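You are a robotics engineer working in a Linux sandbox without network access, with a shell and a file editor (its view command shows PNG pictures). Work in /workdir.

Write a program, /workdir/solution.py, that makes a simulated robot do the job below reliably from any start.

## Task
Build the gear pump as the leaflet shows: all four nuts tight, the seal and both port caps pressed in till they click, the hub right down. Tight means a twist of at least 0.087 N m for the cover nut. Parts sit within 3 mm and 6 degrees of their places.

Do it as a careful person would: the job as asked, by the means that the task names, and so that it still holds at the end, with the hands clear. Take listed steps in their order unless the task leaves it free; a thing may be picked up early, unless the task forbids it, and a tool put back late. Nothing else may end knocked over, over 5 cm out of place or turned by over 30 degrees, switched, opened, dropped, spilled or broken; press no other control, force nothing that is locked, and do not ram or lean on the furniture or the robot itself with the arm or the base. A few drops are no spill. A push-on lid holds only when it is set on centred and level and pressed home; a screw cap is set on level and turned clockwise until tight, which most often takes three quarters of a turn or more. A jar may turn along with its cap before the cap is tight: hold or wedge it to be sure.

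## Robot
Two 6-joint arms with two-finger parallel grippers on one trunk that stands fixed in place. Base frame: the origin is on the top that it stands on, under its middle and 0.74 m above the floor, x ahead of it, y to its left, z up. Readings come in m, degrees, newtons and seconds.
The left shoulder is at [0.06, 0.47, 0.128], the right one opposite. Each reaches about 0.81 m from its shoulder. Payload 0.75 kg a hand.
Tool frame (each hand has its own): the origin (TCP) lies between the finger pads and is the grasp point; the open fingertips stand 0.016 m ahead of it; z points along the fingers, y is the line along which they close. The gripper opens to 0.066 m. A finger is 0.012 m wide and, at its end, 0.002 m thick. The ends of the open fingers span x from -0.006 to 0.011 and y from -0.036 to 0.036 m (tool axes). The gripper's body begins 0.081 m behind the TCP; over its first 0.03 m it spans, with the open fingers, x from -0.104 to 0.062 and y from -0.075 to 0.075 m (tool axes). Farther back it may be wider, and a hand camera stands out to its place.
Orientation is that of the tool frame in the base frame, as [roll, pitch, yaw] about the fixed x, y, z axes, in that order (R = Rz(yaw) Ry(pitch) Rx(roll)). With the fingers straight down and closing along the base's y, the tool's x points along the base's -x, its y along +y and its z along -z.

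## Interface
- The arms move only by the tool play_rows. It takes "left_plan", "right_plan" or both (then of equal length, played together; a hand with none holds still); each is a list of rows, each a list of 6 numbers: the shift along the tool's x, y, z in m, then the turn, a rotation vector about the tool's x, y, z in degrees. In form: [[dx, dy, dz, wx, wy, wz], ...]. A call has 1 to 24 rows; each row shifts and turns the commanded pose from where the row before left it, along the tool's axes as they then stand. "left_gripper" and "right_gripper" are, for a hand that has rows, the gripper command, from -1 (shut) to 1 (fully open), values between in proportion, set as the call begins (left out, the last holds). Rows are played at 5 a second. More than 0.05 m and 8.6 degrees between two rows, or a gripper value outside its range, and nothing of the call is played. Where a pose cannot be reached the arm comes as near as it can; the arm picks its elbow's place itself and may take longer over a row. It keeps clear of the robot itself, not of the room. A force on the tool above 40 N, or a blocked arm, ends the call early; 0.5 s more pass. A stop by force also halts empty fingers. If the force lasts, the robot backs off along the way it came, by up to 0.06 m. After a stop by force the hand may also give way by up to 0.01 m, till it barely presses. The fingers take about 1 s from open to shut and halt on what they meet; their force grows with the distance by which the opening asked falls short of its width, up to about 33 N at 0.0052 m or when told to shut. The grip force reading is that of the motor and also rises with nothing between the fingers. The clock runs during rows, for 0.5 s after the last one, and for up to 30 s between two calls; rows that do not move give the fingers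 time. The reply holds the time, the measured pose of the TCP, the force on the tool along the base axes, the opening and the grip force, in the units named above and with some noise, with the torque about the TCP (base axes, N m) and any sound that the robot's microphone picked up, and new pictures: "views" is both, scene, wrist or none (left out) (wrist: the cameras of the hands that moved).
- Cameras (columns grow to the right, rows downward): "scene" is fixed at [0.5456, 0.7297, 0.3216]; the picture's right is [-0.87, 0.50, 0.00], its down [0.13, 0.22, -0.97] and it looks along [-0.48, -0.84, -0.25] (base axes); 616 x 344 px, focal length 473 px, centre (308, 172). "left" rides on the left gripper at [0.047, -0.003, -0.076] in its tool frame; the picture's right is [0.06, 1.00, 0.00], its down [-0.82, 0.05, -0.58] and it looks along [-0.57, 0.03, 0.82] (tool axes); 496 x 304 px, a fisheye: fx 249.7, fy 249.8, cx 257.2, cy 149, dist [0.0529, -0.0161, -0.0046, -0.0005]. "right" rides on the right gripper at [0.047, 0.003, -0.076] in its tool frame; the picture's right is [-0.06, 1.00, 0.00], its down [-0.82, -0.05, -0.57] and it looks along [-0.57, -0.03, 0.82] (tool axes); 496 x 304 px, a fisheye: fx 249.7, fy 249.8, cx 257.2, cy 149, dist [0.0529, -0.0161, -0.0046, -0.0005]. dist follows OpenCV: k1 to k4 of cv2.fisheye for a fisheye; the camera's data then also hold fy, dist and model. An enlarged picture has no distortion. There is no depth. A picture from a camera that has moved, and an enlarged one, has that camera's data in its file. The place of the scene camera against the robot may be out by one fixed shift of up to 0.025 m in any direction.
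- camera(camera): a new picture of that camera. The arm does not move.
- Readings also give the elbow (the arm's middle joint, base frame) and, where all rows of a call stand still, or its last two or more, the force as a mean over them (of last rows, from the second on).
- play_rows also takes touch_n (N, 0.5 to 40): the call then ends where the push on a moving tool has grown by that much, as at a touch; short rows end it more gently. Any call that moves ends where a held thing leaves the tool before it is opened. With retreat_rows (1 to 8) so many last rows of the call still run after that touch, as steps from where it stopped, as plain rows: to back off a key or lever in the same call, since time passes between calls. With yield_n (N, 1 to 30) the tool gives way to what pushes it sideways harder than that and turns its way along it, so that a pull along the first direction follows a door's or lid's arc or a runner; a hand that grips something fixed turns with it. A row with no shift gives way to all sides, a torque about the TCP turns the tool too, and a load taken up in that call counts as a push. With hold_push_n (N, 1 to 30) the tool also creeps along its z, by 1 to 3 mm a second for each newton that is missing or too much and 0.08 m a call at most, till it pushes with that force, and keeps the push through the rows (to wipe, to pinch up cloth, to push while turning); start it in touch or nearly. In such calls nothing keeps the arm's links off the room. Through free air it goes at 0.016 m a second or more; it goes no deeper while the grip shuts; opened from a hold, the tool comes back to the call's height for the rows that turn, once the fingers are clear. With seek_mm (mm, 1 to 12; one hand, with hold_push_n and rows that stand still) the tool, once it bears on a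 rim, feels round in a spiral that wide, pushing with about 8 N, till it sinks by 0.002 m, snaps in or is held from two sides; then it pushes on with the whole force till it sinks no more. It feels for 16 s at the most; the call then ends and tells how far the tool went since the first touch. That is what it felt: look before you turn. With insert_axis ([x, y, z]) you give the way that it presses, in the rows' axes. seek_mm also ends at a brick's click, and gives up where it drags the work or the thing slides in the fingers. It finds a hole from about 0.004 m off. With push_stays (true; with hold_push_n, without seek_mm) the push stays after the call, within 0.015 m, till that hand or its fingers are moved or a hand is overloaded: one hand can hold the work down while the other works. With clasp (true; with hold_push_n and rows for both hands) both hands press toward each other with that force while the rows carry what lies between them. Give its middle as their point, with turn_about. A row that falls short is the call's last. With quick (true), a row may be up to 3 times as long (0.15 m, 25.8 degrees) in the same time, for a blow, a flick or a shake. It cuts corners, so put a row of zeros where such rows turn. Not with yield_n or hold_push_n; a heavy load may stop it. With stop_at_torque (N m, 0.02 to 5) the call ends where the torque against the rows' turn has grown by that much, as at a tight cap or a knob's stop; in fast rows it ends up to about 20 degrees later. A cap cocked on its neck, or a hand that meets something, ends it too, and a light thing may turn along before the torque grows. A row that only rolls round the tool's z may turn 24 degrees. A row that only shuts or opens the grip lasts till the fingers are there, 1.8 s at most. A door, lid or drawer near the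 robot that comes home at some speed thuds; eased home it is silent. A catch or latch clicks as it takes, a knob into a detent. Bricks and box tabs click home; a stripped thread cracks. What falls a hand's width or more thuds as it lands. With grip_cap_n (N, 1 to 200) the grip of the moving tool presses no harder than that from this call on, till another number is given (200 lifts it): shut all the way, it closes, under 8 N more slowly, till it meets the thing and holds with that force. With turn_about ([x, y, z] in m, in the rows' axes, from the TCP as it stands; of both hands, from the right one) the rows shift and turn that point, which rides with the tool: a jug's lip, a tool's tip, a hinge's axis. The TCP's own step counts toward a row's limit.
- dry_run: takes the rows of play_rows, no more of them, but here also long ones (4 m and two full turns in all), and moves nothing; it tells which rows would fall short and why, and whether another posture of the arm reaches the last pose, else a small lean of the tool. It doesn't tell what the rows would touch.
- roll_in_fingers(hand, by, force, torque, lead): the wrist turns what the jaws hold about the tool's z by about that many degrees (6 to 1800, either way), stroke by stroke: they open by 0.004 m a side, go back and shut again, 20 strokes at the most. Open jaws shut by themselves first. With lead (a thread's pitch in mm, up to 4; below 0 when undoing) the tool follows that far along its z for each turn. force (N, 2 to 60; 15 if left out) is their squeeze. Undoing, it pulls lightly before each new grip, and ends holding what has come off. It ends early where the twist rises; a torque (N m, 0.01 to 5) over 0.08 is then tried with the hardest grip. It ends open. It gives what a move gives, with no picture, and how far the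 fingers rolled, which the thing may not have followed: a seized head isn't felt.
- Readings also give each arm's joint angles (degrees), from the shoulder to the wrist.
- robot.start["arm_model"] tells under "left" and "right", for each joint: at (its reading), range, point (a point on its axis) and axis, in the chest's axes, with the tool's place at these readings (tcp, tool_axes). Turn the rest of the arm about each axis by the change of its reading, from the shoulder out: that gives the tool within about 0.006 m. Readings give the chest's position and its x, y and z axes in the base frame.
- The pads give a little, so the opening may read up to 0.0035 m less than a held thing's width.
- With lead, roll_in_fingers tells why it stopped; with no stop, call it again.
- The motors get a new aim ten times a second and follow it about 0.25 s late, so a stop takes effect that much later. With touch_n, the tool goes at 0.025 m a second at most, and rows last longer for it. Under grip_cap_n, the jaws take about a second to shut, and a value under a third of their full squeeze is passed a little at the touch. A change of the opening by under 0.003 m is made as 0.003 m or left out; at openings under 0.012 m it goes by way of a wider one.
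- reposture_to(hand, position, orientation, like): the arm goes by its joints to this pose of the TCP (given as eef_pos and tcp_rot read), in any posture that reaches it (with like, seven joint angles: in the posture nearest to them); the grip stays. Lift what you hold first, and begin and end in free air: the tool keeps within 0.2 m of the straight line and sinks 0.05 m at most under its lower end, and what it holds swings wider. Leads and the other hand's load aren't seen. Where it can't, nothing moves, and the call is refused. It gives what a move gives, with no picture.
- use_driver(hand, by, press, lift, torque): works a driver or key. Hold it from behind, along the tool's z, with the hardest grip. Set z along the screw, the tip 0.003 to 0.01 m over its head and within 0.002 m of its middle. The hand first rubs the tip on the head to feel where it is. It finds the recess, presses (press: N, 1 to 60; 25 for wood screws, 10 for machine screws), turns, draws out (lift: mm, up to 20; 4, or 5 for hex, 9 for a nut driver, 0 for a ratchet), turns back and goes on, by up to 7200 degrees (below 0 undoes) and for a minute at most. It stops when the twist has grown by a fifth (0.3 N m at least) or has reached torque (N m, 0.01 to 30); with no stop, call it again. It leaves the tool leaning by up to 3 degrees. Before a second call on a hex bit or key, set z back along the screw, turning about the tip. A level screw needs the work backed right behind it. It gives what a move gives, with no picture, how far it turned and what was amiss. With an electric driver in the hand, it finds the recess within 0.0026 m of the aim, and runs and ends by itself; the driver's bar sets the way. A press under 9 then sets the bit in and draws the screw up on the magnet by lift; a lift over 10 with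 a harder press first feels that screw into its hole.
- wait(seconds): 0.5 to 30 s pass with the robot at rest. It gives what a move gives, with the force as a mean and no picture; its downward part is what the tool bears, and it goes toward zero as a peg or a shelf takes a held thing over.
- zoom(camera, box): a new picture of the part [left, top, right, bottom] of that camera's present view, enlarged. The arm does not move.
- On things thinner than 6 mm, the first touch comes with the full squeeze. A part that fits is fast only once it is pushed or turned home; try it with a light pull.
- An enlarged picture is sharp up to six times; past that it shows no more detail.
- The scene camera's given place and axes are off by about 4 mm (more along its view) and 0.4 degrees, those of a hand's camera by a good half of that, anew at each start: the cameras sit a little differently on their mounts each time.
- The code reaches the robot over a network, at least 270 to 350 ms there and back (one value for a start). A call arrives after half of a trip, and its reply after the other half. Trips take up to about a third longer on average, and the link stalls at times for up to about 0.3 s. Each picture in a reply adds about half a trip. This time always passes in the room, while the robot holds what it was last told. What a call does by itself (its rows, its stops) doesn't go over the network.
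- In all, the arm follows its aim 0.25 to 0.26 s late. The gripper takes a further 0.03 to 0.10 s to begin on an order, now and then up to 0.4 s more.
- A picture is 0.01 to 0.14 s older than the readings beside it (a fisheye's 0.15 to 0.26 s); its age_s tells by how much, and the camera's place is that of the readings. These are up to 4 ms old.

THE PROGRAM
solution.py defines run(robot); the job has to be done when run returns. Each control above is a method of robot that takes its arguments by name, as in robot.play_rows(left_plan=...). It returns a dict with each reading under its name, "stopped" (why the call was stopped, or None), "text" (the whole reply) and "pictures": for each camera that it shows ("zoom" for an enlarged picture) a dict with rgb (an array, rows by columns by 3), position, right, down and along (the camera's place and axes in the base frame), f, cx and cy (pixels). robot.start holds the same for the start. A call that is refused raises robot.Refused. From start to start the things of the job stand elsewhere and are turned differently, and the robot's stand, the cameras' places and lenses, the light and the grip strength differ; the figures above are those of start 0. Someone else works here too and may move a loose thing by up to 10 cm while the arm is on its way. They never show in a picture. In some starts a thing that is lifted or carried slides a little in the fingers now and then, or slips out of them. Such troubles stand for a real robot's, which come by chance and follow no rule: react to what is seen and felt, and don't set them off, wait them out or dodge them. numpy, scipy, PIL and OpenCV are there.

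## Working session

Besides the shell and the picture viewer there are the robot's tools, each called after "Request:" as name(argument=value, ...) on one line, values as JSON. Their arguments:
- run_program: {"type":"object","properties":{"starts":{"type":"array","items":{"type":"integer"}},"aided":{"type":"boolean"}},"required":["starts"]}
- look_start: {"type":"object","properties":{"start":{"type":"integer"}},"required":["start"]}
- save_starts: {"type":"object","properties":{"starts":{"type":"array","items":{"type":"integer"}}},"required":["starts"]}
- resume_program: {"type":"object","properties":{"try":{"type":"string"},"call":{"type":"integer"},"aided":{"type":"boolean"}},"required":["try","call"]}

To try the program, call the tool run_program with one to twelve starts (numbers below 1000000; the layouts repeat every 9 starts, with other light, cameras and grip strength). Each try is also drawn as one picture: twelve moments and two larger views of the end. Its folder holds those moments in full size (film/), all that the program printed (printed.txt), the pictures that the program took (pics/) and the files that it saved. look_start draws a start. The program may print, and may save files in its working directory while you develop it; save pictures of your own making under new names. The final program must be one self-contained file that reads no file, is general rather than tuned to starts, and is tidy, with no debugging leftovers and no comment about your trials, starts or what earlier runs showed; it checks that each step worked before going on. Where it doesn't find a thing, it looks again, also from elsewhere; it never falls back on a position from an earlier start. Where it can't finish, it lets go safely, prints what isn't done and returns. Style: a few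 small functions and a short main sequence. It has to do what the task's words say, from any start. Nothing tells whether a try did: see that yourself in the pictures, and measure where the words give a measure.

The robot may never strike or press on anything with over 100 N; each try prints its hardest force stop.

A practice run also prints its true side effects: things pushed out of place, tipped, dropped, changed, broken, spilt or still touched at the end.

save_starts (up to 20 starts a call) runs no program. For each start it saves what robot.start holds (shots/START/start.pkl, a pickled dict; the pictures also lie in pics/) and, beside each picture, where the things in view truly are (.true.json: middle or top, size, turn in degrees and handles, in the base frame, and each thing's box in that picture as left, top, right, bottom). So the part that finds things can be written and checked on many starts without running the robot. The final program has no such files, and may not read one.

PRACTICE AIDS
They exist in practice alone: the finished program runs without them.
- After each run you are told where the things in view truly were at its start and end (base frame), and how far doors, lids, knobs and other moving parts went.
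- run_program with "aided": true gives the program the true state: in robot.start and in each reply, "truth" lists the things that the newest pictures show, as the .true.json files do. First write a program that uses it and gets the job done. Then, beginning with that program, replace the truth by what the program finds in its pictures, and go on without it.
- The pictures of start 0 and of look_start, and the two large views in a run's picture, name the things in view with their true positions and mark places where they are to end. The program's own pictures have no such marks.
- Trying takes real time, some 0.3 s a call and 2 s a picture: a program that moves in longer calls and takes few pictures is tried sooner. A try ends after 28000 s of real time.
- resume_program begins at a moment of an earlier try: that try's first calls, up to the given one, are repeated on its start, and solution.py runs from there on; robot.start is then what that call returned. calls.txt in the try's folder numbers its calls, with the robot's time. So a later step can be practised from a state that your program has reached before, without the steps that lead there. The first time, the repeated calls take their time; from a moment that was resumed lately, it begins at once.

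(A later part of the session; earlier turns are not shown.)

Request:
run_program(starts=[300,301,302,303,304,305,306,307,308,309,310,311], aided=true)

```text
start 300: the program ran to its end; ended at 1960 s after 904 calls; force stops 0; side effects: none; picture: runs/029_start300/film.png
truly, at the start (base frame, m): drive gear middle [0.069, -0.275, 0.045], turned 90.0 degrees; idler gear middle [0.069, -0.21, 0.027], turned 90.0 degrees; wear plate middle [0.17, -0.299, 0.018], turned 90.0 degrees; wear plate middle [0.157, -0.184, 0.017], turned 89.0 degrees; thick washer middle [0.123, 0.171, 0.018], turned 90.0 degrees; thick washer middle [0.123, 0.217, 0.018], turned 90.0 degrees; thick washer middle [0.123, 0.263, 0.018], turned 90.0 degrees; thick washer middle [0.123, 0.309, 0.018], turned 90.0 degrees; gear case middle [0.248, -0.118, 0.01], turned 99.0 degrees; front cover middle [-0.039, 0.118, 0.01], turned 65.0 degrees; coupling hub middle [0.081, 0.215, 0.011], turned 98.0 degrees; cover nut middle [0.157, 0.167, 0.013], turned 80.0 degrees; cover nut middle [0.166, 0.232, 0.013], turned -20.0 degrees; cover nut middle [0.171, 0.247, 0.013], turned -34.0 degrees; cover nut middle [0.161, 0.298, 0.013], turned 93.0 degrees; shaft seal middle [0.069, -0.146, 0.02], turned 90.0 degrees
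truly, at the end (base frame, m): drive gear middle [0.114, 0.002, 0.062], turned 90.0 degrees; wear plate middle [0.114, 0.016, 0.032], turned 90.0 degrees; wear plate middle [0.114, 0.016, 0.056], turned 90.0 degrees; thick washer middle [0.133, 0.052, 0.079], turned 89.0 degrees; thick washer middle [0.096, -0.021, 0.079], turned 89.0 degrees; thick washer middle [0.096, 0.052, 0.079], turned 89.0 degrees; thick washer middle [0.132, -0.022, 0.079], turned 89.0 degrees; gear case middle [0.114, 0.016, 0.044], turned 90.0 degrees; front cover middle [0.114, 0.015, 0.068], turned 90.0 degrees; coupling hub middle [0.115, 0.002, 0.098], turned 90.0 degrees; cover nut middle [0.097, -0.022, 0.085], turned -23.0 degrees; cover nut middle [0.133, 0.052, 0.085], turned -20.0 degrees; cover nut middle [0.097, 0.052, 0.085], turned -145.0 degrees; cover nut middle [0.133, -0.022, 0.085], turned 93.0 degrees; port cap middle [0.1, 0.029, 0.08], turned 90.0 degrees; port cap middle [0.128, 0.028, 0.08], turned 90.0 degrees
calls 904 clock 1960.0 real 2264

start 301: the program ran to its end; ended at 2058 s after 928 calls; force stops 0; side effects: none; picture: runs/029_start301/film.png
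truly, at the start (base frame, m): drive gear middle [0.069, -0.275, 0.045], turned 90.0 degrees; idler gear middle [0.069, -0.21, 0.027], turned 90.0 degrees; dowel pin middle [0.02, -0.242, 0.028], turned 90.0 degrees; wear plate middle [0.169, -0.305, 0.018], turned 87.0 degrees; dowel pin middle [0.02, -0.178, 0.028], turned 90.0 degrees; wear plate middle [0.17, -0.171, 0.018], turned 90.0 degrees; thick washer middle [0.123, 0.171, 0.018], turned 90.0 degrees; thick washer middle [0.123, 0.217, 0.018], turned 90.0 degrees; thick washer middle [0.123, 0.263, 0.018], turned 90.0 degrees; thick washer middle [0.123, 0.309, 0.018], turned 90.0 degrees; gear case middle [0.269, -0.094, 0.01], turned 111.0 degrees; front cover middle [0.002, 0.153, 0.01], turned 67.0 degrees; coupling hub middle [0.033, 0.282, 0.011], turned 89.0 degrees; cover nut middle [0.167, 0.171, 0.021], turned 90.0 degrees; cover nut middle [0.181, 0.23, 0.013], turned 84.0 degrees; cover nut middle [0.175, 0.277, 0.013], turned 70.0 degrees
truly, at the end (base frame, m): drive gear middle [0.115, 0.002, 0.062], turned 84.0 degrees; wear plate middle [0.114, 0.015, 0.032], turned 90.0 degrees; wear plate middle [0.114, 0.015, 0.056], turned 90.0 degrees; thick washer middle [0.133, 0.052, 0.079], turned 85.0 degrees; thick washer middle [0.097, -0.022, 0.079], turned 90.0 degrees; thick washer middle [0.097, 0.052, 0.079], turned 90.0 degrees; thick washer middle [0.133, -0.022, 0.079], turned 90.0 degrees; gear case middle [0.114, 0.015, 0.044], turned 90.0 degrees; front cover middle [0.115, 0.015, 0.068], turned 90.0 degrees; coupling hub middle [0.115, 0.002, 0.098], turned 84.0 degrees; cover nut middle [0.097, -0.022, 0.085], turned 105.0 degrees; cover nut middle [0.133, 0.052, 0.085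], turned -77.0 degrees; cover nut middle [0.097, 0.052, 0.085], turned 28.0 degrees; cover nut middle [0.133, -0.022, 0.085], turned 90.0 degrees; shaft seal middle [0.114, 0.001, 0.077], turned 89.0 degrees; port cap middle [0.101, 0.028, 0.08], turned 90.0 degrees
[200] the right arm had to stop: the idler gear slipped out; trying again
calls 928 clock 2057.9 real 2450

start 302: the program ran to its end; ended at 2027 s after 988 calls; force stops 0; side effects: none; picture: runs/029_start302/film.png
truly, at the start (base frame, m): drive gear middle [0.069, -0.275, 0.045], turned 90.0 degrees; idler gear middle [0.069, -0.21, 0.027], turned 90.0 degrees; dowel pin middle [0.02, -0.242, 0.028], turned 90.0 degrees; wear plate middle [0.17, -0.299, 0.018], turned 90.0 degrees; dowel pin middle [0.02, -0.178, 0.028], turned 90.0 degrees; wear plate middle [0.179, -0.17, 0.018], turned 92.0 degrees; thick washer middle [0.123, 0.171, 0.018], turned 90.0 degrees; thick washer middle [0.123, 0.217, 0.018], turned 90.0 degrees; thick washer middle [0.123, 0.263, 0.018], turned 90.0 degrees; thick washer middle [0.123, 0.309, 0.018], turned 90.0 degrees; gear case middle [0.274, -0.197, 0.01], turned 96.0 degrees; front cover middle [0.012, 0.148, 0.01], turned 69.0 degrees; coupling hub middle [0.001, 0.334, 0.011], turned 100.0 degrees; cover nut middle [0.158, 0.178, 0.013], turned 104.0 degrees; cover nut middle [0.172, 0.23, 0.013], turned 78.0 degrees; cover nut middle [0.158, 0.259, 0.013], turned 84.0 degrees
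truly, at the end (base frame, m): drive gear middle [0.115, 0.002, 0.062], turned 90.0 degrees; wear plate middle [0.114, 0.015, 0.032], turned 90.0 degrees; wear plate middle [0.114, 0.015, 0.056], turned 90.0 degrees; thick washer middle [0.133, 0.052, 0.079], turned 90.0 degrees; thick washer middle [0.097, -0.022, 0.079], turned 102.0 degrees; thick washer middle [0.097, 0.052, 0.079], turned 143.0 degrees; thick washer middle [0.132, -0.022, 0.079], turned 89.0 degrees; gear case middle [0.115, 0.015, 0.044], turned 89.0 degrees; front cover middle [0.115, 0.015, 0.068], turned 90.0 degrees; coupling hub middle [0.115, 0.001, 0.098], turned 90.0 degrees; cover nut middle [0.097, -0.022, 0.085], turned 37.0 degrees; cover nut middle [0.133, 0.052, 0.085], turned 108.0 degrees; cover nut middle [0.133, -0.022, 0.085], turned -26.0 degrees; cover nut middle [0.097, 0.052, 0.085], turned 155.0 degrees; port cap middle [0.101, 0.028, 0.08], turned 87.0 degrees; port cap middle [0.129, 0.028, 0.08], turned 89.0 degrees
[355] the left arm had to stop: the washer slipped out; trying again
calls 988 clock 2026.7 real 2393

start 303: the program ran to its end; ended at 1942 s after 879 calls; force stops 0; side effects: none; picture: runs/029_start303/film.png
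truly, at the start (base frame, m): drive gear middle [0.069, -0.275, 0.045], turned 90.0 degrees; idler gear middle [0.069, -0.21, 0.027], turned 90.0 degrees; dowel pin middle [0.02, -0.242, 0.028], turned 90.0 degrees; wear plate middle [0.176, -0.303, 0.018], turned 96.0 degrees; dowel pin middle [0.02, -0.178, 0.028], turned 90.0 degrees; wear plate middle [0.17, -0.171, 0.018], turned 90.0 degrees; thick washer middle [0.123, 0.171, 0.018], turned 90.0 degrees; thick washer middle [0.123, 0.217, 0.018], turned 90.0 degrees; thick washer middle [0.123, 0.263, 0.018], turned 90.0 degrees; thick washer middle [0.123, 0.309, 0.018], turned 90.0 degrees; gear case middle [0.297, -0.101, 0.01], turned 95.0 degrees; front cover middle [0.057, 0.164, 0.01], turned 92.0 degrees; coupling hub middle [-0.006, 0.323, 0.011], turned 129.0 degrees; cover nut middle [0.167, 0.171, 0.021], turned 90.0 degrees; cover nut middle [0.16, 0.231, 0.013], turned 98.0 degrees; cover nut middle [0.181, 0.283, 0.013], turned 95.0 degrees
truly, at the end (base frame, m): drive gear middle [0.115, 0.002, 0.062], turned 91.0 degrees; wear plate middle [0.114, 0.015, 0.032], turned 90.0 degrees; wear plate middle [0.115, 0.015, 0.056], turned 90.0 degrees; thick washer middle [0.133, 0.052, 0.079], turned 89.0 degrees; thick washer middle [0.097, -0.021, 0.079], turned 89.0 degrees; thick washer middle [0.097, 0.052, 0.079], turned 89.0 degrees; thick washer middle [0.133, -0.022, 0.079], turned 90.0 degrees; gear case middle [0.115, 0.015, 0.044], turned 90.0 degrees; front cover middle [0.114, 0.015, 0.068], turned 90.0 degrees; coupling hub middle [0.115, 0.002, 0.098], turned 91.0 degrees; cover nut middle [0.097, -0.022, 0.085], turned 104.0 degrees; cover nut middle [0.133, 0.052, 0.085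], turned 38.0 degrees; cover nut middle [0.097, 0.052, 0.085], turned 96.0 degrees; cover nut middle [0.133, -0.022, 0.085], turned 95.0 degrees; shaft seal middle [0.114, 0.002, 0.077], turned 92.0 degrees; port cap middle [0.1, 0.029, 0.08], turned 90.0 degrees
calls 879 clock 1942.2 real 2351

start 304: the program ran to its end; ended at 2079 s after 942 calls; force stops 0; side effects: none; picture: runs/029_start304/film.png
truly, at the start (base frame, m): drive gear middle [0.069, -0.275, 0.045], turned 90.0 degrees; idler gear middle [0.069, -0.21, 0.027], turned 90.0 degrees; wear plate middle [0.162, -0.295, 0.018], turned 92.0 degrees; wear plate middle [0.17, -0.171, 0.018], turned 90.0 degrees; thick washer middle [0.123, 0.171, 0.018], turned 90.0 degrees; thick washer middle [0.123, 0.217, 0.018], turned 90.0 degrees; thick washer middle [0.123, 0.263, 0.018], turned 90.0 degrees; thick washer middle [0.123, 0.309, 0.018], turned 90.0 degrees; gear case middle [0.257, -0.138, 0.01], turned 75.0 degrees; front cover middle [-0.006, 0.215, 0.01], turned 106.0 degrees; coupling hub middle [0.074, 0.269, 0.011], turned 90.0 degrees; cover nut middle [0.175, 0.184, 0.013], turned 105.0 degrees; cover nut middle [0.154, 0.213, 0.013], turned 88.0 degrees; cover nut middle [0.178, 0.241, 0.013], turned 91.0 degrees; cover nut middle [0.169, 0.298, 0.013], turned 83.0 degrees; shaft seal middle [0.069, -0.146, 0.02], turned 90.0 degrees
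truly, at the end (base frame, m): drive gear middle [0.115, 0.002, 0.062], turned 89.0 degrees; wear plate middle [0.115, 0.015, 0.056], turned 89.0 degrees; wear plate middle [0.115, 0.015, 0.032], turned 90.0 degrees; thick washer middle [0.133, 0.053, 0.079], turned 77.0 degrees; thick washer middle [0.097, -0.021, 0.079], turned 89.0 degrees; thick washer middle [0.097, 0.052, 0.079], turned 89.0 degrees; thick washer middle [0.133, -0.022, 0.079], turned 89.0 degrees; gear case middle [0.115, 0.015, 0.044], turned 90.0 degrees; front cover middle [0.115, 0.016, 0.068], turned 90.0 degrees; coupling hub middle [0.115, 0.002, 0.098], turned 89.0 degrees; cover nut middle [0.097, 0.052, 0.085], turned 88.0 degrees; cover nut middle [0.097, -0.022, 0.085], turned -14.0 degrees; cover nut middle [0.133, 0.052, 0.085], turned 168.0 degrees; cover nut middle [0.133, -0.022, 0.085], turned 30.0 degrees; shaft seal middle [0.115, 0.002, 0.077], turned 91.0 degrees; port cap middle [0.101, 0.029, 0.08], turned 90.0 degrees
[114] the right arm had to stop: the wear plate slipped out; trying again
calls 942 clock 2079.0 real 2415

start 305: the program ran to its end; ended at 1857 s after 847 calls; force stops 0; side effects: none; picture: runs/029_start305/film.png
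truly, at the start (base frame, m): drive gear middle [0.069, -0.275, 0.045], turned 90.0 degrees; idler gear middle [0.069, -0.21, 0.027], turned 90.0 degrees; dowel pin middle [0.02, -0.242, 0.028], turned 90.0 degrees; wear plate middle [0.17, -0.299, 0.018], turned 90.0 degrees; dowel pin middle [0.02, -0.178, 0.028], turned 90.0 degrees; wear plate middle [0.167, -0.169, 0.018], turned 92.0 degrees; thick washer middle [0.123, 0.171, 0.018], turned 90.0 degrees; thick washer middle [0.123, 0.217, 0.018], turned 90.0 degrees; thick washer middle [0.123, 0.263, 0.018], turned 90.0 degrees; thick washer middle [0.123, 0.309, 0.018], turned 90.0 degrees; gear case middle [0.26, -0.227, 0.01], turned 63.0 degrees; front cover middle [0.014, 0.181, 0.01], turned 92.0 degrees; coupling hub middle [0.066, 0.318, 0.011], turned 60.0 degrees; cover nut middle [0.167, 0.171, 0.021], turned 90.0 degrees; cover nut middle [0.169, 0.233, 0.013], turned 88.0 degrees; cover nut middle [0.172, 0.277, 0.013], turned 92.0 degrees
truly, at the end (base frame, m): drive gear middle [0.115, 0.002, 0.062], turned 90.0 degrees; wear plate middle [0.115, 0.016, 0.032], turned 90.0 degrees; wear plate middle [0.115, 0.015, 0.056], turned 90.0 degrees; thick washer middle [0.133, 0.052, 0.079], turned 89.0 degrees; thick washer middle [0.097, -0.021, 0.079], turned 88.0 degrees; thick washer middle [0.097, 0.053, 0.079], turned 90.0 degrees; thick washer middle [0.133, -0.021, 0.079], turned 87.0 degrees; gear case middle [0.114, 0.015, 0.044], turned 90.0 degrees; front cover middle [0.114, 0.016, 0.068], turned 90.0 degrees; coupling hub middle [0.115, 0.002, 0.098], turned 90.0 degrees; cover nut middle [0.097, -0.022, 0.085], turned 35.0 degrees; cover nut middle [0.133, 0.052, 0.085],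 turned 35.0 degrees; cover nut middle [0.133, -0.022, 0.085], turned 93.0 degrees; cover nut middle [0.097, 0.052, 0.085], turned -24.0 degrees; shaft seal middle [0.114, 0.002, 0.077], turned 89.0 degrees; port cap middle [0.1, 0.029, 0.08], turned 90.0 degrees
calls 847 clock 1856.8 real 2154

start 306: the program ran to its end; ended at 1011 s after 410 calls; force stops 0; side effects: none; picture: runs/029_start306/film.png
truly, at the start (base frame, m): drive gear middle [0.069, -0.275, 0.045], turned 90.0 degrees; idler gear middle [0.069, -0.21, 0.027], turned 90.0 degrees; dowel pin middle [0.02, -0.242, 0.028], turned 90.0 degrees; wear plate middle [0.17, -0.299, 0.018], turned 90.0 degrees; dowel pin middle [0.02, -0.178, 0.028], turned 90.0 degrees; wear plate middle [0.175, -0.166, 0.018], turned 93.0 degrees; thick washer middle [0.123, 0.171, 0.018], turned 90.0 degrees; thick washer middle [0.123, 0.217, 0.018], turned 90.0 degrees; thick washer middle [0.123, 0.263, 0.018], turned 90.0 degrees; thick washer middle [0.123, 0.309, 0.018], turned 90.0 degrees; gear case middle [0.265, -0.132, 0.01], turned 88.0 degrees; front cover middle [0.063, 0.146, 0.01], turned 99.0 degrees; coupling hub middle [0.055, 0.271, 0.011], turned 113.0 degrees; cover nut middle [0.158, 0.177, 0.013], turned 84.0 degrees; cover nut middle [0.18, 0.223, 0.013], turned 81.0 degrees; cover nut middle [0.155, 0.273, 0.013], turned 91.0 degrees
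truly, at the end (base frame, m): drive gear middle [0.115, 0.002, 0.062], turned 89.0 degrees; idler gear middle [0.173, -0.1, 0.015], turned -90.0 degrees; dowel pin middle [0.135, 0.015, 0.04], turned 89.0 degrees; wear plate middle [0.114, 0.015, 0.032], turned 90.0 degrees; dowel pin middle [0.094, 0.015, 0.04], turned 90.0 degrees; wear plate middle [0.175, -0.166, 0.018], turned 92.0 degrees; thick washer middle [0.123, 0.171, 0.018], turned 90.0 degrees; thick washer middle [0.123, 0.217, 0.018], turned 90.0 degrees; thick washer middle [0.123, 0.263, 0.018], turned 90.0 degrees; thick washer middle [0.123, 0.309, 0.018], turned 90.0 degrees; gear case middle [0.114, 0.015, 0.044], turned 90.0 degrees; front cover middle [0.063, 0.146, 0.01], turned 99.0 degrees; coupling hub middle [0.055, 0.271, 0.011], turned 113.0 degrees; cover nut middle [0.158, 0.177, 0.013], turned 84.0 degrees; cover nut middle [0.18, 0.223, 0.013], turned 81.0 degrees; cover nut middle [0.155, 0.273, 0.013], turned 91.0 degrees
[214] the right arm had to stop: the idler gear slipped out; trying again
[262] no idler gear could be found and taken; trying again
[309] no idler gear could be found and taken; trying again
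[356] no idler gear could be found and taken; trying again
[403] no idler gear could be found and taken; trying again
[408] Stopped: the idler gear could not be fitted. Not fitted: idler gear, wear plate, front cover, washer, washer, washer, washer, nut, nut, nut, nut, red cap, blue cap, seal, hub
calls 410 clock 1011.0 real 1051

start 307: the program ran to its end; ended at 1982 s after 890 calls; force stops 0; side effects: none; picture: runs/029_start307/film.png
truly, at the start (base frame, m): drive gear middle [0.069, -0.275, 0.045], turned 90.0 degrees; idler gear middle [0.069, -0.21, 0.027], turned 90.0 degrees; wear plate middle [0.174, -0.298, 0.018], turned 89.0 degrees; wear plate middle [0.169, -0.169, 0.018], turned 88.0 degrees; thick washer middle [0.123, 0.171, 0.018], turned 90.0 degrees; thick washer middle [0.123, 0.217, 0.018], turned 90.0 degrees; thick washer middle [0.123, 0.263, 0.018], turned 90.0 degrees; thick washer middle [0.123, 0.309, 0.018], turned 90.0 degrees; gear case middle [0.29, -0.146, 0.01], turned 102.0 degrees; front cover middle [-0.026, 0.144, 0.01], turned 88.0 degrees; coupling hub middle [0.079, 0.271, 0.011], turned 116.0 degrees; cover nut middle [0.139, 0.173, 0.013], turned 98.0 degrees; cover nut middle [0.167, 0.217, 0.021], turned 90.0 degrees; cover nut middle [0.158, 0.243, 0.013], turned 88.0 degrees; cover nut middle [0.159, 0.27, 0.013], turned 100.0 degrees; shaft seal middle [0.069, -0.146, 0.02], turned 90.0 degrees
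truly, at the end (base frame, m): drive gear middle [0.115, 0.002, 0.062], turned 90.0 degrees; wear plate middle [0.115, 0.015, 0.032], turned 90.0 degrees; wear plate middle [0.115, 0.015, 0.056], turned 89.0 degrees; thick washer middle [0.133, 0.052, 0.079], turned 130.0 degrees; thick washer middle [0.097, -0.022, 0.079], turned 87.0 degrees; thick washer middle [0.097, 0.052, 0.079], turned 85.0 degrees; thick washer middle [0.133, -0.022, 0.079], turned 89.0 degrees; gear case middle [0.115, 0.015, 0.044], turned 89.0 degrees; front cover middle [0.115, 0.015, 0.068], turned 89.0 degrees; coupling hub middle [0.115, 0.001, 0.098], turned 90.0 degrees; cover nut middle [0.097, -0.022, 0.085], turned -20.0 degrees; cover nut middle [0.097, 0.052, 0.085], turned 82.0 degrees; cover nut middle [0.133, 0.052, 0.085], turned -84.0 degrees; cover nut middle [0.133, -0.022, 0.085], turned 22.0 degrees; shaft seal middle [0.115, 0.002, 0.077], turned 88.0 degrees; port cap middle [0.101, 0.028, 0.08], turned 89.0 degrees
calls 890 clock 1982.2 real 2264

start 308: the program ran to its end; ended at 2040 s after 894 calls; force stops 0; side effects: none; picture: runs/029_start308/film.png
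truly, at the start (base frame, m): drive gear middle [0.069, -0.275, 0.045], turned 90.0 degrees; idler gear middle [0.069, -0.21, 0.027], turned 90.0 degrees; wear plate middle [0.17, -0.299, 0.018], turned 90.0 degrees; wear plate middle [0.164, -0.168, 0.018], turned 85.0 degrees; thick washer middle [0.123, 0.171, 0.018], turned 90.0 degrees; thick washer middle [0.123, 0.217, 0.018], turned 90.0 degrees; thick washer middle [0.123, 0.263, 0.018], turned 90.0 degrees; thick washer middle [0.123, 0.309, 0.018], turned 90.0 degrees; gear case middle [0.267, -0.21, 0.01], turned 97.0 degrees; front cover middle [-0.014, 0.212, 0.01], turned 118.0 degrees; coupling hub middle [0.074, 0.294, 0.011], turned 80.0 degrees; cover nut middle [0.177, 0.192, 0.013], turned 92.0 degrees; cover nut middle [0.157, 0.235, 0.013], turned 83.0 degrees; cover nut middle [0.171, 0.281, 0.013], turned 104.0 degrees; cover nut middle [0.182, 0.308, 0.013], turned 89.0 degrees; port cap middle [0.245, -0.01, 0.018], turned 90.0 degrees
truly, at the end (base frame, m): drive gear middle [0.115, 0.002, 0.062], turned 90.0 degrees; wear plate middle [0.115, 0.015, 0.032], turned 90.0 degrees; wear plate middle [0.115, 0.015, 0.056], turned 90.0 degrees; thick washer middle [0.134, 0.052, 0.079], turned 92.0 degrees; thick washer middle [0.097, -0.022, 0.079], turned 89.0 degrees; thick washer middle [0.097, 0.052, 0.079], turned 89.0 degrees; thick washer middle [0.133, -0.022, 0.079], turned 89.0 degrees; gear case middle [0.115, 0.015, 0.044], turned 90.0 degrees; front cover middle [0.115, 0.015, 0.068], turned 90.0 degrees; coupling hub middle [0.115, 0.002, 0.098], turned 90.0 degrees; cover nut middle [0.097, -0.022, 0.085], turned 99.0 degrees; cover nut middle [0.133, 0.052, 0.085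], turned 38.0 degrees; cover nut middle [0.097, 0.052, 0.085], turned 94.0 degrees; cover nut middle [0.133, -0.022, 0.085], turned -25.0 degrees; port cap middle [0.101, 0.028, 0.08], turned 90.0 degrees; port cap middle [0.129, 0.028, 0.08], turned 90.0 degrees
calls 894 clock 2039.6 real 2284

start 309: the program ran to its end; ended at 2318 s after 1002 calls; force stops 0; side effects: none; picture: runs/029_start309/film.png
truly, at the start (base frame, m): drive gear middle [0.069, -0.275, 0.045], turned 90.0 degrees; idler gear middle [0.069, -0.21, 0.027], turned 90.0 degrees; dowel pin middle [0.02, -0.242, 0.028], turned 90.0 degrees; wear plate middle [0.17, -0.299, 0.018], turned 90.0 degrees; dowel pin middle [0.02, -0.178, 0.028], turned 90.0 degrees; wear plate middle [0.157, -0.184, 0.017], turned 89.0 degrees; thick washer middle [0.123, 0.171, 0.018], turned 90.0 degrees; thick washer middle [0.123, 0.217, 0.018], turned 90.0 degrees; thick washer middle [0.123, 0.263, 0.018], turned 90.0 degrees; thick washer middle [0.123, 0.309, 0.018], turned 90.0 degrees; gear case middle [0.248, -0.118, 0.01], turned 99.0 degrees; front cover middle [-0.039, 0.118, 0.01], turned 65.0 degrees; coupling hub middle [0.081, 0.215, 0.011], turned 98.0 degrees; cover nut middle [0.157, 0.167, 0.013], turned 80.0 degrees; cover nut middle [0.166, 0.232, 0.013], turned -20.0 degrees; cover nut middle [0.171, 0.247, 0.013], turned -34.0 degrees
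truly, at the end (base frame, m): drive gear middle [0.115, 0.002, 0.062], turned 102.0 degrees; wear plate middle [0.115, 0.015, 0.032], turned 89.0 degrees; wear plate middle [0.115, 0.015, 0.056], turned 90.0 degrees; thick washer middle [0.133, 0.052, 0.079], turned 89.0 degrees; thick washer middle [0.096, -0.022, 0.079], turned 89.0 degrees; thick washer middle [0.098, 0.052, 0.079], turned 87.0 degrees; thick washer middle [0.132, -0.022, 0.079], turned 89.0 degrees; gear case middle [0.115, 0.016, 0.044], turned 89.0 degrees; front cover middle [0.115, 0.015, 0.068], turned 90.0 degrees; coupling hub middle [0.115, 0.002, 0.098], turned 90.0 degrees; cover nut middle [0.097, -0.022, 0.085], turned -24.0 degrees; cover nut middle [0.133, 0.052, 0.085], turned -25.0 degrees; cover nut middle [0.097, 0.052, 0.085], turned -146.0 degrees; cover nut middle [0.133, -0.022, 0.085], turned 93.0 degrees; shaft seal middle [0.115, 0.002, 0.077], turned 94.0 degrees; port cap middle [0.101, 0.028, 0.08], turned 89.0 degrees
calls 1002 clock 2317.4 real 2627

start 310: the program ran to its end; ended at 2372 s after 1064 calls; force stops 0; side effects: none; picture: runs/029_start310/film.png
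truly, at the start (base frame, m): drive gear middle [0.069, -0.275, 0.045], turned 90.0 degrees; idler gear middle [0.069, -0.21, 0.027], turned 90.0 degrees; wear plate middle [0.169, -0.305, 0.018], turned 87.0 degrees; wear plate middle [0.17, -0.171, 0.018], turned 90.0 degrees; thick washer middle [0.123, 0.171, 0.018], turned 90.0 degrees; thick washer middle [0.123, 0.217, 0.018], turned 90.0 degrees; thick washer middle [0.123, 0.263, 0.018], turned 90.0 degrees; thick washer middle [0.123, 0.309, 0.018], turned 90.0 degrees; gear case middle [0.269, -0.094, 0.01], turned 111.0 degrees; front cover middle [0.002, 0.153, 0.01], turned 67.0 degrees; coupling hub middle [0.033, 0.282, 0.011], turned 89.0 degrees; cover nut middle [0.167, 0.171, 0.021], turned 90.0 degrees; cover nut middle [0.181, 0.23, 0.013], turned 84.0 degrees; cover nut middle [0.175, 0.277, 0.013], turned 70.0 degrees; cover nut middle [0.167, 0.309, 0.021], turned 90.0 degrees; shaft seal middle [0.069, -0.146, 0.02], turned 90.0 degrees
truly, at the end (base frame, m): drive gear middle [0.115, 0.002, 0.062], turned 90.0 degrees; wear plate middle [0.115, 0.015, 0.032], turned 89.0 degrees; wear plate middle [0.115, 0.015, 0.056], turned 89.0 degrees; thick washer middle [0.133, 0.052, 0.079], turned 85.0 degrees; thick washer middle [0.097, -0.021, 0.079], turned 85.0 degrees; thick washer middle [0.097, 0.052, 0.079], turned 87.0 degrees; thick washer middle [0.132, -0.022, 0.079], turned 89.0 degrees; gear case middle [0.115, 0.015, 0.044], turned 89.0 degrees; front cover middle [0.115, 0.015, 0.068], turned 89.0 degrees; coupling hub middle [0.115, 0.001, 0.098], turned 90.0 degrees; cover nut middle [0.097, -0.022, 0.085], turned -156.0 degrees; cover nut middle [0.133, 0.052, 0.085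], turned -95.0 degrees; cover nut middle [0.097, 0.052, 0.085], turned 17.0 degrees; cover nut middle [0.133, -0.022, 0.085], turned 20.0 degrees; port cap middle [0.101, 0.028, 0.08], turned 88.0 degrees; port cap middle [0.129, 0.028, 0.08], turned 90.0 degrees
calls 1064 clock 2372.3 real 2653

start 311: the program ran to its end; ended at 2338 s after 1038 calls; force stops 0; side effects: none; picture: runs/029_start311/film.png
truly, at the start (base frame, m): drive gear middle [0.069, -0.275, 0.045], turned 90.0 degrees; idler gear middle [0.069, -0.21, 0.027], turned 90.0 degrees; wear plate middle [0.17, -0.299, 0.018], turned 90.0 degrees; dowel pin middle [0.02, -0.178, 0.028], turned 90.0 degrees; wear plate middle [0.179, -0.17, 0.018], turned 92.0 degrees; thick washer middle [0.123, 0.171, 0.018], turned 90.0 degrees; thick washer middle [0.123, 0.217, 0.018], turned 90.0 degrees; thick washer middle [0.123, 0.263, 0.018], turned 90.0 degrees; thick washer middle [0.123, 0.309, 0.018], turned 90.0 degrees; gear case middle [0.274, -0.197, 0.01], turned 96.0 degrees; front cover middle [0.012, 0.148, 0.01], turned 69.0 degrees; coupling hub middle [0.001, 0.334, 0.011], turned 100.0 degrees; cover nut middle [0.158, 0.178, 0.013], turned 104.0 degrees; cover nut middle [0.172, 0.23, 0.013], turned 78.0 degrees; cover nut middle [0.158, 0.259, 0.013], turned 84.0 degrees; cover nut middle [0.177, 0.309, 0.013], turned 100.0 degrees
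truly, at the end (base frame, m): drive gear middle [0.115, 0.002, 0.062], turned 101.0 degrees; wear plate middle [0.115, 0.015, 0.032], turned 90.0 degrees; wear plate middle [0.115, 0.015, 0.056], turned 90.0 degrees; thick washer middle [0.133, 0.053, 0.079], turned 84.0 degrees; thick washer middle [0.096, -0.022, 0.079], turned 87.0 degrees; thick washer middle [0.097, 0.052, 0.079], turned 90.0 degrees; thick washer middle [0.132, -0.022, 0.079], turned 90.0 degrees; gear case middle [0.115, 0.016, 0.044], turned 90.0 degrees; front cover middle [0.114, 0.015, 0.068], turned 90.0 degrees; coupling hub middle [0.115, 0.002, 0.098], turned 90.0 degrees; cover nut middle [0.097, -0.022, 0.085], turned -116.0 degrees; cover nut middle [0.133, 0.052, 0.085], turned -127.0 degrees; cover nut middle [0.133, -0.022, 0.085], turned -38.0 degrees; cover nut middle [0.097, 0.052, 0.085], turned 142.0 degrees; port cap middle [0.1, 0.029, 0.08], turned 90.0 degrees; port cap middle [0.128, 0.028, 0.08], turned 89.0 degrees
[316] the idler gear does not go in; trying again
calls 1038 clock 2337.8 real 2782
```

```bash
cd /workdir && python3 dev/sum.py 029 2>&1 | head -150; wc -l src/*
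```

```text
== 029_start300 2:hop61.14; 7:lean14/9.0 spots5; 8:hop14.29; 13:hop11.64; 14:lean-27/9.0 lean-27/1.31
   nuts 2155/0.27 2160/0.3 2160/0.3 2165/0.27
== 029_start301 1:slid[1.4 0 -1.8]; 4:slid[0.4 0 -1.7]; 5:T:the right arm had to stop: the idler gear slipped out; trying again; 9:slid[-0.1 0.1 2.1]; 10:slid[-0.2 0 5.1]; 19:slid[0.2 0 3.5] hop16.28 slid[0.9 -0.1 3.6] hop12.59 slid[0.6 -0.1 3.4] hop13.21 slid[0.6 -0.1 3.4] hop12.98 slid[0.9 -0.1 3] hop13.43 slid[0.4 -0.2 3.9] hop12.63 hop15.62 slid[0.8 0.1 4.4]
   nuts 2370/0.26 2165/0.19 2175/0.3 2175/0.19
== 029_start302 0:slid[1.3 -0.2 -1.8]; 9:hop15.58; 10:T:the left arm had to stop: the washer slipped out; trying again lean26/9.0 lean26/-3.95 hop13.33; 18:slid[0.2 0.2 2.3]; 19:hop14.98
   nuts 2145/0.27 2160/0.28 2160/0.29 2170/0.25
== 029_start303 0:hop11.62; 8:hop14.31; 11:hop15.13; 13:hop12.64; 15:hop11.58
   nuts 2165/0.24 2150/0.23 2160/0.29 2170/0.23
== 029_start304 2:T:the right arm had to stop: the wear plate slipped out; trying again; 6:lean0/-2.92 nopick lean0/-3.74 nopick lean0/-3.73 nopick lean0/-3.77 spots6; 8:hop14.12; 11:hop13.68; 15:lean0/1.34; 18:slid[-1.3 -0.1 1.8]
   nuts 2395/0.3 2150/0.27 2175/0.25 2170/0.29
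== 029_start305 0:slid[1 -0.2 -1.8]; 8:slid[0.7 0 -1.6]; 19:hop15.54
   nuts 2170/0.23 2170/0.21 2160/0.26 2165/0.28
== 029_start306 3:hop7.32 slid[0.3 0 7]; 5:T:the right arm had to stop: the idler gear slipped out; trying again T:no idler gear could be found and taken; trying again T:no idler gear could be found and taken; trying again T:no idler gear could be found and taken; trying again T:no idler gear could be found and taken; trying again T:Stopped: the idler gear could not be fitted. Not fitted: idler gear spots84
   nuts
== 029_start307 0:slid[1.3 -0.1 -2]; 1:hop12.28; 7:lean14/9.0; 13:hop12.6
   nuts 2350/0.29 2340/0.28 2180/0.27 2175/0.33
== 029_start308 9:hop16.1
   nuts 2165/0.22 2160/0.25 2165/0.29 2165/0.19
== 029_start309 4:slid[0.6 -0.2 -1.9]; 5:hop17.56 hop18.42 slid[0 -0.1 -3.1] hop20.02 slid[1.1 -0.2 -2.9] hop20.4 slid[0.9 -0.2 -2.9] hop20.05 hop18.44 hop19.09 slid[0.5 -0.2 -3] hop21.71 hop17.82 hop19.09 hop17.94 hop19.11 hop17.56 slid[3.2 -0.1 -0.8]; 6:hop28.48; 7:lean14/9.0 spots5; 14:lean-27/9.0 lean-27/-0.06; 19:nopick
   nuts 2165/0.27 2160/0.27 2160/0.28 2170/0.27
== 029_start310 8:hop15.01; 9:hop14.54 hop14.09 hop15.36 hop14.17 hop14.57 hop14.24 hop15.51; 11:hop14.46; 12:hop13.16; 13:hop12.69; 14:hop12.89; 15:hop12.48 hop12.75 hop12.63 hop13.33 hop12.75 hop13.29 hop13.33 hop13.41 hop12.54; 18:slid[-1.3 -0.1 2.1]; 19:hop14.36
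   nuts 2365/0.28 2370/0.17 2195/0.21 2190/0.21
== 029_start311 5:hop18.59 hop18.31 hop17.68 hop29.43 slid[0.5 -0.1 -1.6] hop18.58 slid[0.5 -0.1 -1.9] hop18.6 hop19.04 slid[0.9 -0.1 -2] hop19.28 slid[0.6 -0.1 -2.1] hop17.83 slid[0.8 -0.1 -2.3] hop19.63 slid[0.9 -0.1 -1.8] hop18.61 slid[0.4 -0.1 -1.7] hop19.63 slid[0.3 -0.1 -2.3] hop10.14 hop20.46 hop19.26 T:the idler gear does not go in; trying again hop18.55 hop17.59 slid[-0.5 -0.1 -3.5] hop8.61; 10:hop14.92; 13:hop11.32
   nuts 2400/0.23 2320/0.28 2180/0.2 2175/0.3
   64 src/00_head.py
   73 src/10_shape.py
   96 src/20_parts.py
  154 src/30_view.py
  266 src/40_arm.py
   74 src/50_survey.py
  275 src/60_pick.py
  152 src/70_fit.py
   97 src/80_job.py
 1251 total
```

```bash
cd /workdir && cat src/00_head* src/10_shape* src/20_parts*
```

```text
"""Builds the gear pump. Lengths are in mm, angles in degrees, poses are 4 x 4 matrices."""
from dataclasses import dataclass, field

import cv2
import numpy as np
from numpy.linalg import inv, norm
from scipy.spatial import ConvexHull
from scipy.spatial.transform import Rotation


class Trouble(Exception):
    """A step did not work out."""


# ---------------------------------------------------------------- geometry

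def pose(x=0.0, y=0.0, z=0.0, wx=0.0, wy=0.0, wz=0.0):
    """A shift and a rotation vector as a pose."""
    matrix = np.eye(4)
    matrix[:3, :3] = cv2.Rodrigues(np.radians([wx, wy, wz]))[0]
    matrix[:3, 3] = x, y, z
    return matrix


def unpose(matrix):
    return np.r_[matrix[:3, 3], Rotation.from_matrix(matrix[:3, :3]).as_rotvec(degrees=True)]


def frame(axes, origin):
    """The pose with these (rounded) axes and this origin, which is given in metres."""
    u, _, v = np.linalg.svd(np.array(axes, float).T)
    matrix = pose(*np.multiply(origin, 1000))
    matrix[:3, :3] = u @ v
    return matrix


def apply(matrix, points):
    return np.asarray(points, float) @ matrix[:3, :3].T + matrix[:3, 3]


def yaw(matrix):
    return np.degrees(np.arctan2(matrix[1, 0], matrix[0, 0]))


def wrap(angle, period=360):
    return (angle + period / 2) % period - period / 2


def polar(radius, angle):
    return np.stack([radius * np.cos(np.radians(angle)), radius * np.sin(np.radians(angle))], -1)


def level(matrix):
    return pose(*matrix[:3, 3], wz=yaw(matrix))


def variants(place, turns=(0,), rises=(0,)):
    return [pose(z=rise) @ place @ pose(wz=turn) for turn in turns for rise in rises]


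def first(items):
    return items[0]


# ---------------------------------------------------------------- shapes

def line(a, b, step=2.0):
    """Samples of a straight edge: rows of a point and the edge's direction there."""
    a, b = np.array(a, float), np.array(b, float)
    count = int(np.clip(norm(b - a) / step, 2, 24))
    share = (np.arange(count)[:, None] + 0.5) / count
    return np.c_[a + (b - a) * share, np.tile((b - a) / norm(b - a), (count, 1))]


def ring(radius, z, x=0.0, y=0.0, arc=(0, 360)):
    count = int(np.clip(4 * radius, 16, 48) * (arc[1] - arc[0]) / 360)
    angle = arc[0] + (arc[1] - arc[0]) * (np.arange(count) + 0.5) / count
    return np.c_[polar(radius, angle) + (x, y), np.full(count, z), polar(1, angle + 90), np.zeros(count)]


def path(corners, z, step=2.0):
    return np.vstack([line((*a, z), (*b, z), step) for a, b in zip(corners, corners[1:])])


def outline(hx, hy, z, corner, x=0.0, y=0.0):
    """The four sides of a rectangle, without its rounded corners."""
    sides = [line((x + s * hx, y - hy + corner, z), (x + s * hx, y + hy - corner, z), 3) for s in (1, -1)]
    ends = [line((x - hx + corner, y + s * hy, z), (x + hx - corner, y + s * hy, z), 3) for s in (1, -1)]
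    return np.vstack(sides + ends)


def moved(place, rows):
    return np.c_[apply(place, rows[:, :3]), rows[:, 3:] @ place[:3, :3].T]


def four(x, y):
    return [(x, y), (-x, -y), (-x, y), (x, -y)]


def prism(corners, z0, z1):
    return np.array([(x, y, z) for x, y in corners for z in (z0, z1)])


class Shape:
    """What a camera can see of a thing: sharp edges, upright rods (x, y, radius, z0, z1) and convex blocks."""

    def __init__(self, edges, rods=(), blocks=(), period=360):
        self.edges, self.rods, self.period = np.vstack(edges), rods, period
        bodies = [prism(polar(r - 0.15, np.arange(0, 360, 20)) + (x, y), z0, z1) for x, y, r, z0, z1 in rods]
        self.hulls = [ConvexHull(body).equations for body in bodies + list(blocks)]
        self.radius = norm(self.edges[:, :2], axis=1).max()
        self.top = self.edges[:, 2].max()

    def hides(self, eye, points):
        """Which points lie behind this shape as seen from the eye (all in the shape's frame)."""
        hidden = np.zeros(len(points), bool)
        for hull in self.hulls:
            depth = hull[:, :3] @ eye + hull[:, 3] + 0.25
            slope = (points - eye) @ hull[:, :3].T + 1e-9
            cut = -depth / slope
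            hidden |= np.where(slope < 0, cut, 0).max(1) < np.where(slope > 0, cut, 1).min(1).clip(max=1)
        return hidden

    def samples(self, eye):
        """The edges and the rods' flanks that can be seen from the eye."""
        rows = [self.edges]
        for x, y, radius, z0, z1 in self.rods:
            away = np.hypot(eye[0] - x, eye[1] - y)
            if away > 2 * radius:
                toward = np.degrees(np.arctan2(eye[1] - y, eye[0] - x))
                for side in (1, -1):
                    foot = polar(radius, toward + side * np.degrees(np.arccos(radius / away))) + (x, y)
                    rows.append(line((*foot, z0), (*foot, z1), 1 + (z1 - z0) / 12))
        rows = np.vstack(rows)
        return rows[~self.hides(eye, rows[:, :3])]


# ---------------------------------------------------------------- the things of the job

TIP, OPEN = 16.0, 66.0
STUDS = four(18, 37)
DOWEL_X, GEAR_Y, PORT_X, PORT_Y = 20.5, 13.4, 14.1, 12.7
STUD_TOP, SHAFT_TOP = 63.0, 72.0


def slab(height, holes, period=180):
    """One layer of the pump. The holes' dark edges lie at the foot of their chamfers."""
    edges = [outline(28, 47, height - 0.5, 7)] + [ring(3.4, height - 0.8, x, y) for x, y in STUDS]
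    return Shape(edges + holes, blocks=[prism(four(28, 47), 0, height - 1)], period=period)


def dowel_holes(z):
    return [ring(4.25, z, x) for x in (DOWEL_X, -DOWEL_X)]


def teeth(z):
    return [line((*polar(10.2, a + s * 7.5), z - 0.5), (*polar(14.6, a + s * 1.8), z - 0.5), 1.4)
            for a in range(0, 360, 30) for s in (1, -1)]


def hub():
    jaws = [polar(np.array([7.95, 14.45, 14.45, 14.45, 7.95, 7.95]), np.array([-19, -21.5, 0, 21.5, 19, -19]) + a)
            for a in (90, 210, 330)]
    edges = [ring(14.65, 14.1), ring(5.15, 14.5), line((-2.6, 3.8, 14.1), (2.6, 3.8, 14.1), 0.6)]
    return Shape(edges + [path(jaw, 21.8, 1.1) for jaw in jaws], blocks=[prism(jaw, 15, 21) for jaw in jaws])


def fallen_nut():
    """The two upper faces of a nut that lies on its side, with its axis along x."""
    eaves = [(4.9, 7.85), (0, 10.7), (-4.9, 7.85)]
    ends = [line((x, *a), (x, *b), 0.6) for x in (4.15, -4.15) for a, b in zip(eaves, eaves[1:])]
    return Shape(ends + [line((-4, *eave), (4, *eave), 0.6) for eave in eaves], period=180)


def tray(hx, hy, height):
    screws = [ring(4.12, height + 1, s * (hx - 8.1), -s * (hy - 8.2)) for s in (1, -1)]
    return Shape([outline(hx, hy, height, 6)] + screws, period=180)


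def cap(radius):
    return Shape([ring(radius, 15.2), ring(radius, 5.1)], [(0, 0, radius, 5.1, 15.2)], period=0)


def finger(opening, side, up):
    """The corners of one finger's cross-section that far up from its tip, in the tool's frame."""
    inner, outer = opening / 2 - 0.12 + 0.105 * up, opening / 2 + 1.43 + 0.458 * up
    return np.array([(x, side * y, TIP - up) for x in (-1.46 - 0.372 * up, 8.52 + 0.194 * up) for y in (inner, outer)])


def fingers(opening):
    """The fingers as the hand's camera sees them: their bare outline, and as something that blocks the view."""
    edges, blocks = [], []
    for side in (1, -1):
        tip, waist, root = (finger(opening, side, up) for up in (0, 25, 75))
        edges += [line(tip[0], tip[2], 0.8), line(tip[0], waist[0]), line(tip[3], waist[3])]
        blocks.append(np.vstack([tip, root, root + (0, side * 30, 0)]))
    return Shape(edges), Shape(edges, blocks=blocks)


FIXTURE = Shape(
    [outline(46.04, 64.53, -20.9, 7)]
    + [outline(7.7, 3.66, -11.64, 1, x, y) for x, y in four(10.42, 51.47)]
    + [outline(3.66, 7.7, -11.64, 1, x, y) for x, y in four(32.48, 29.43)]
    + [ring(3.97, 0, x) for x in (DOWEL_X, -DOWEL_X)] + [ring(6.08, 0, 0, y) for y in (GEAR_Y, -GEAR_Y)]
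    + [ring(1.87, STUD_TOP, x, y) for x, y in STUDS],
    [(x, y, 2.86, 0, STUD_TOP - 1) for x, y in STUDS], [prism(four(28, 47), -20, -0.5)], period=180)
FIXTURE_Z = 30.0

PLATE = slab(4, dowel_holes(3.2) + [ring(6.3, 3.2, 0, y) for y in (GEAR_Y, -GEAR_Y)])
CASE = slab(20, dowel_holes(19.2) + [ring(15.6, 19.1, 0, s * GEAR_Y, (90 * s - 142, 90 * s + 142)) for s in (1, -1)])
COVER = slab(20, [ring(r, 20, -PORT_X, PORT_Y) for r in (7.3, 9.5)] + [ring(r, 20, PORT_X, PORT_Y) for r in (8.3, 10.5)]
             + [ring(11.3, 19.5, 0, -GEAR_Y)], period=360)
DOWEL = Shape([ring(2.8, 48), ring(4, 46.8), ring(4, 1.2)], [(0, 0, 4, 1.2, 46.8)], period=0)
IDLER = Shape(teeth(34) + [ring(4.9, 46), ring(6, 44.9)], [(0, 0, 6, 34, 45)], period=30)
DRIVE = Shape(teeth(34) + [ring(5, 80.3, arc=(145, 395)), line((-3, 4, 80.3), (3, 4, 80.3), 1), ring(6, 66.3)],
              [(0, 0, 6, 34, 66), (0, 0, 5, 67, 80)])
WASHER = Shape([ring(8.32, 2.8), ring(3.14, 2.6)], period=0)
NUT = Shape([path(polar(5.6, np.arange(0, 361, 60)), 8.5, 1), ring(3.26, 8.8)], period=60)
FALLEN_NUT = fallen_nut()
RED_CAP, BLUE_CAP = cap(7.82), cap(8.81)
SEAL = Shape([ring(11.04, 15.2), ring(6.33, 15.55)], [(0, 0, 11.04, 6, 15)], period=0)
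HUB, HUB_FLAT = hub(), Shape([line((-2.6, 3.8, 14.1), (2.6, 3.8, 14.1), 0.3)])

GEAR_TRAY, NUT_TRAY, CAP_TRAY = tray(51.5, 94.4, 18), tray(41.9, 95, 7.3), tray(20.12, 52.3, 14)
SLOTS = {
    GEAR_TRAY: [(DOWEL, pose(-24.5, -32.25, 4)), (DOWEL, pose(-24.5, 32.25, 4)), (DRIVE, pose(24.5, -64.5, 4)),
                (IDLER, pose(24.5, 0, 4)), (SEAL, pose(24.5, 64.5, 12))],
    NUT_TRAY: [(WASHER, pose(-22, y, 16)) for y in (-69, -23, 23, 69)],
    CAP_TRAY: [(RED_CAP, pose(0, -25, 10)), (BLUE_CAP, pose(0, 25, 10))],
}
PEGS = [(22, y) for y in (-69, -23, 23, 69)]
```

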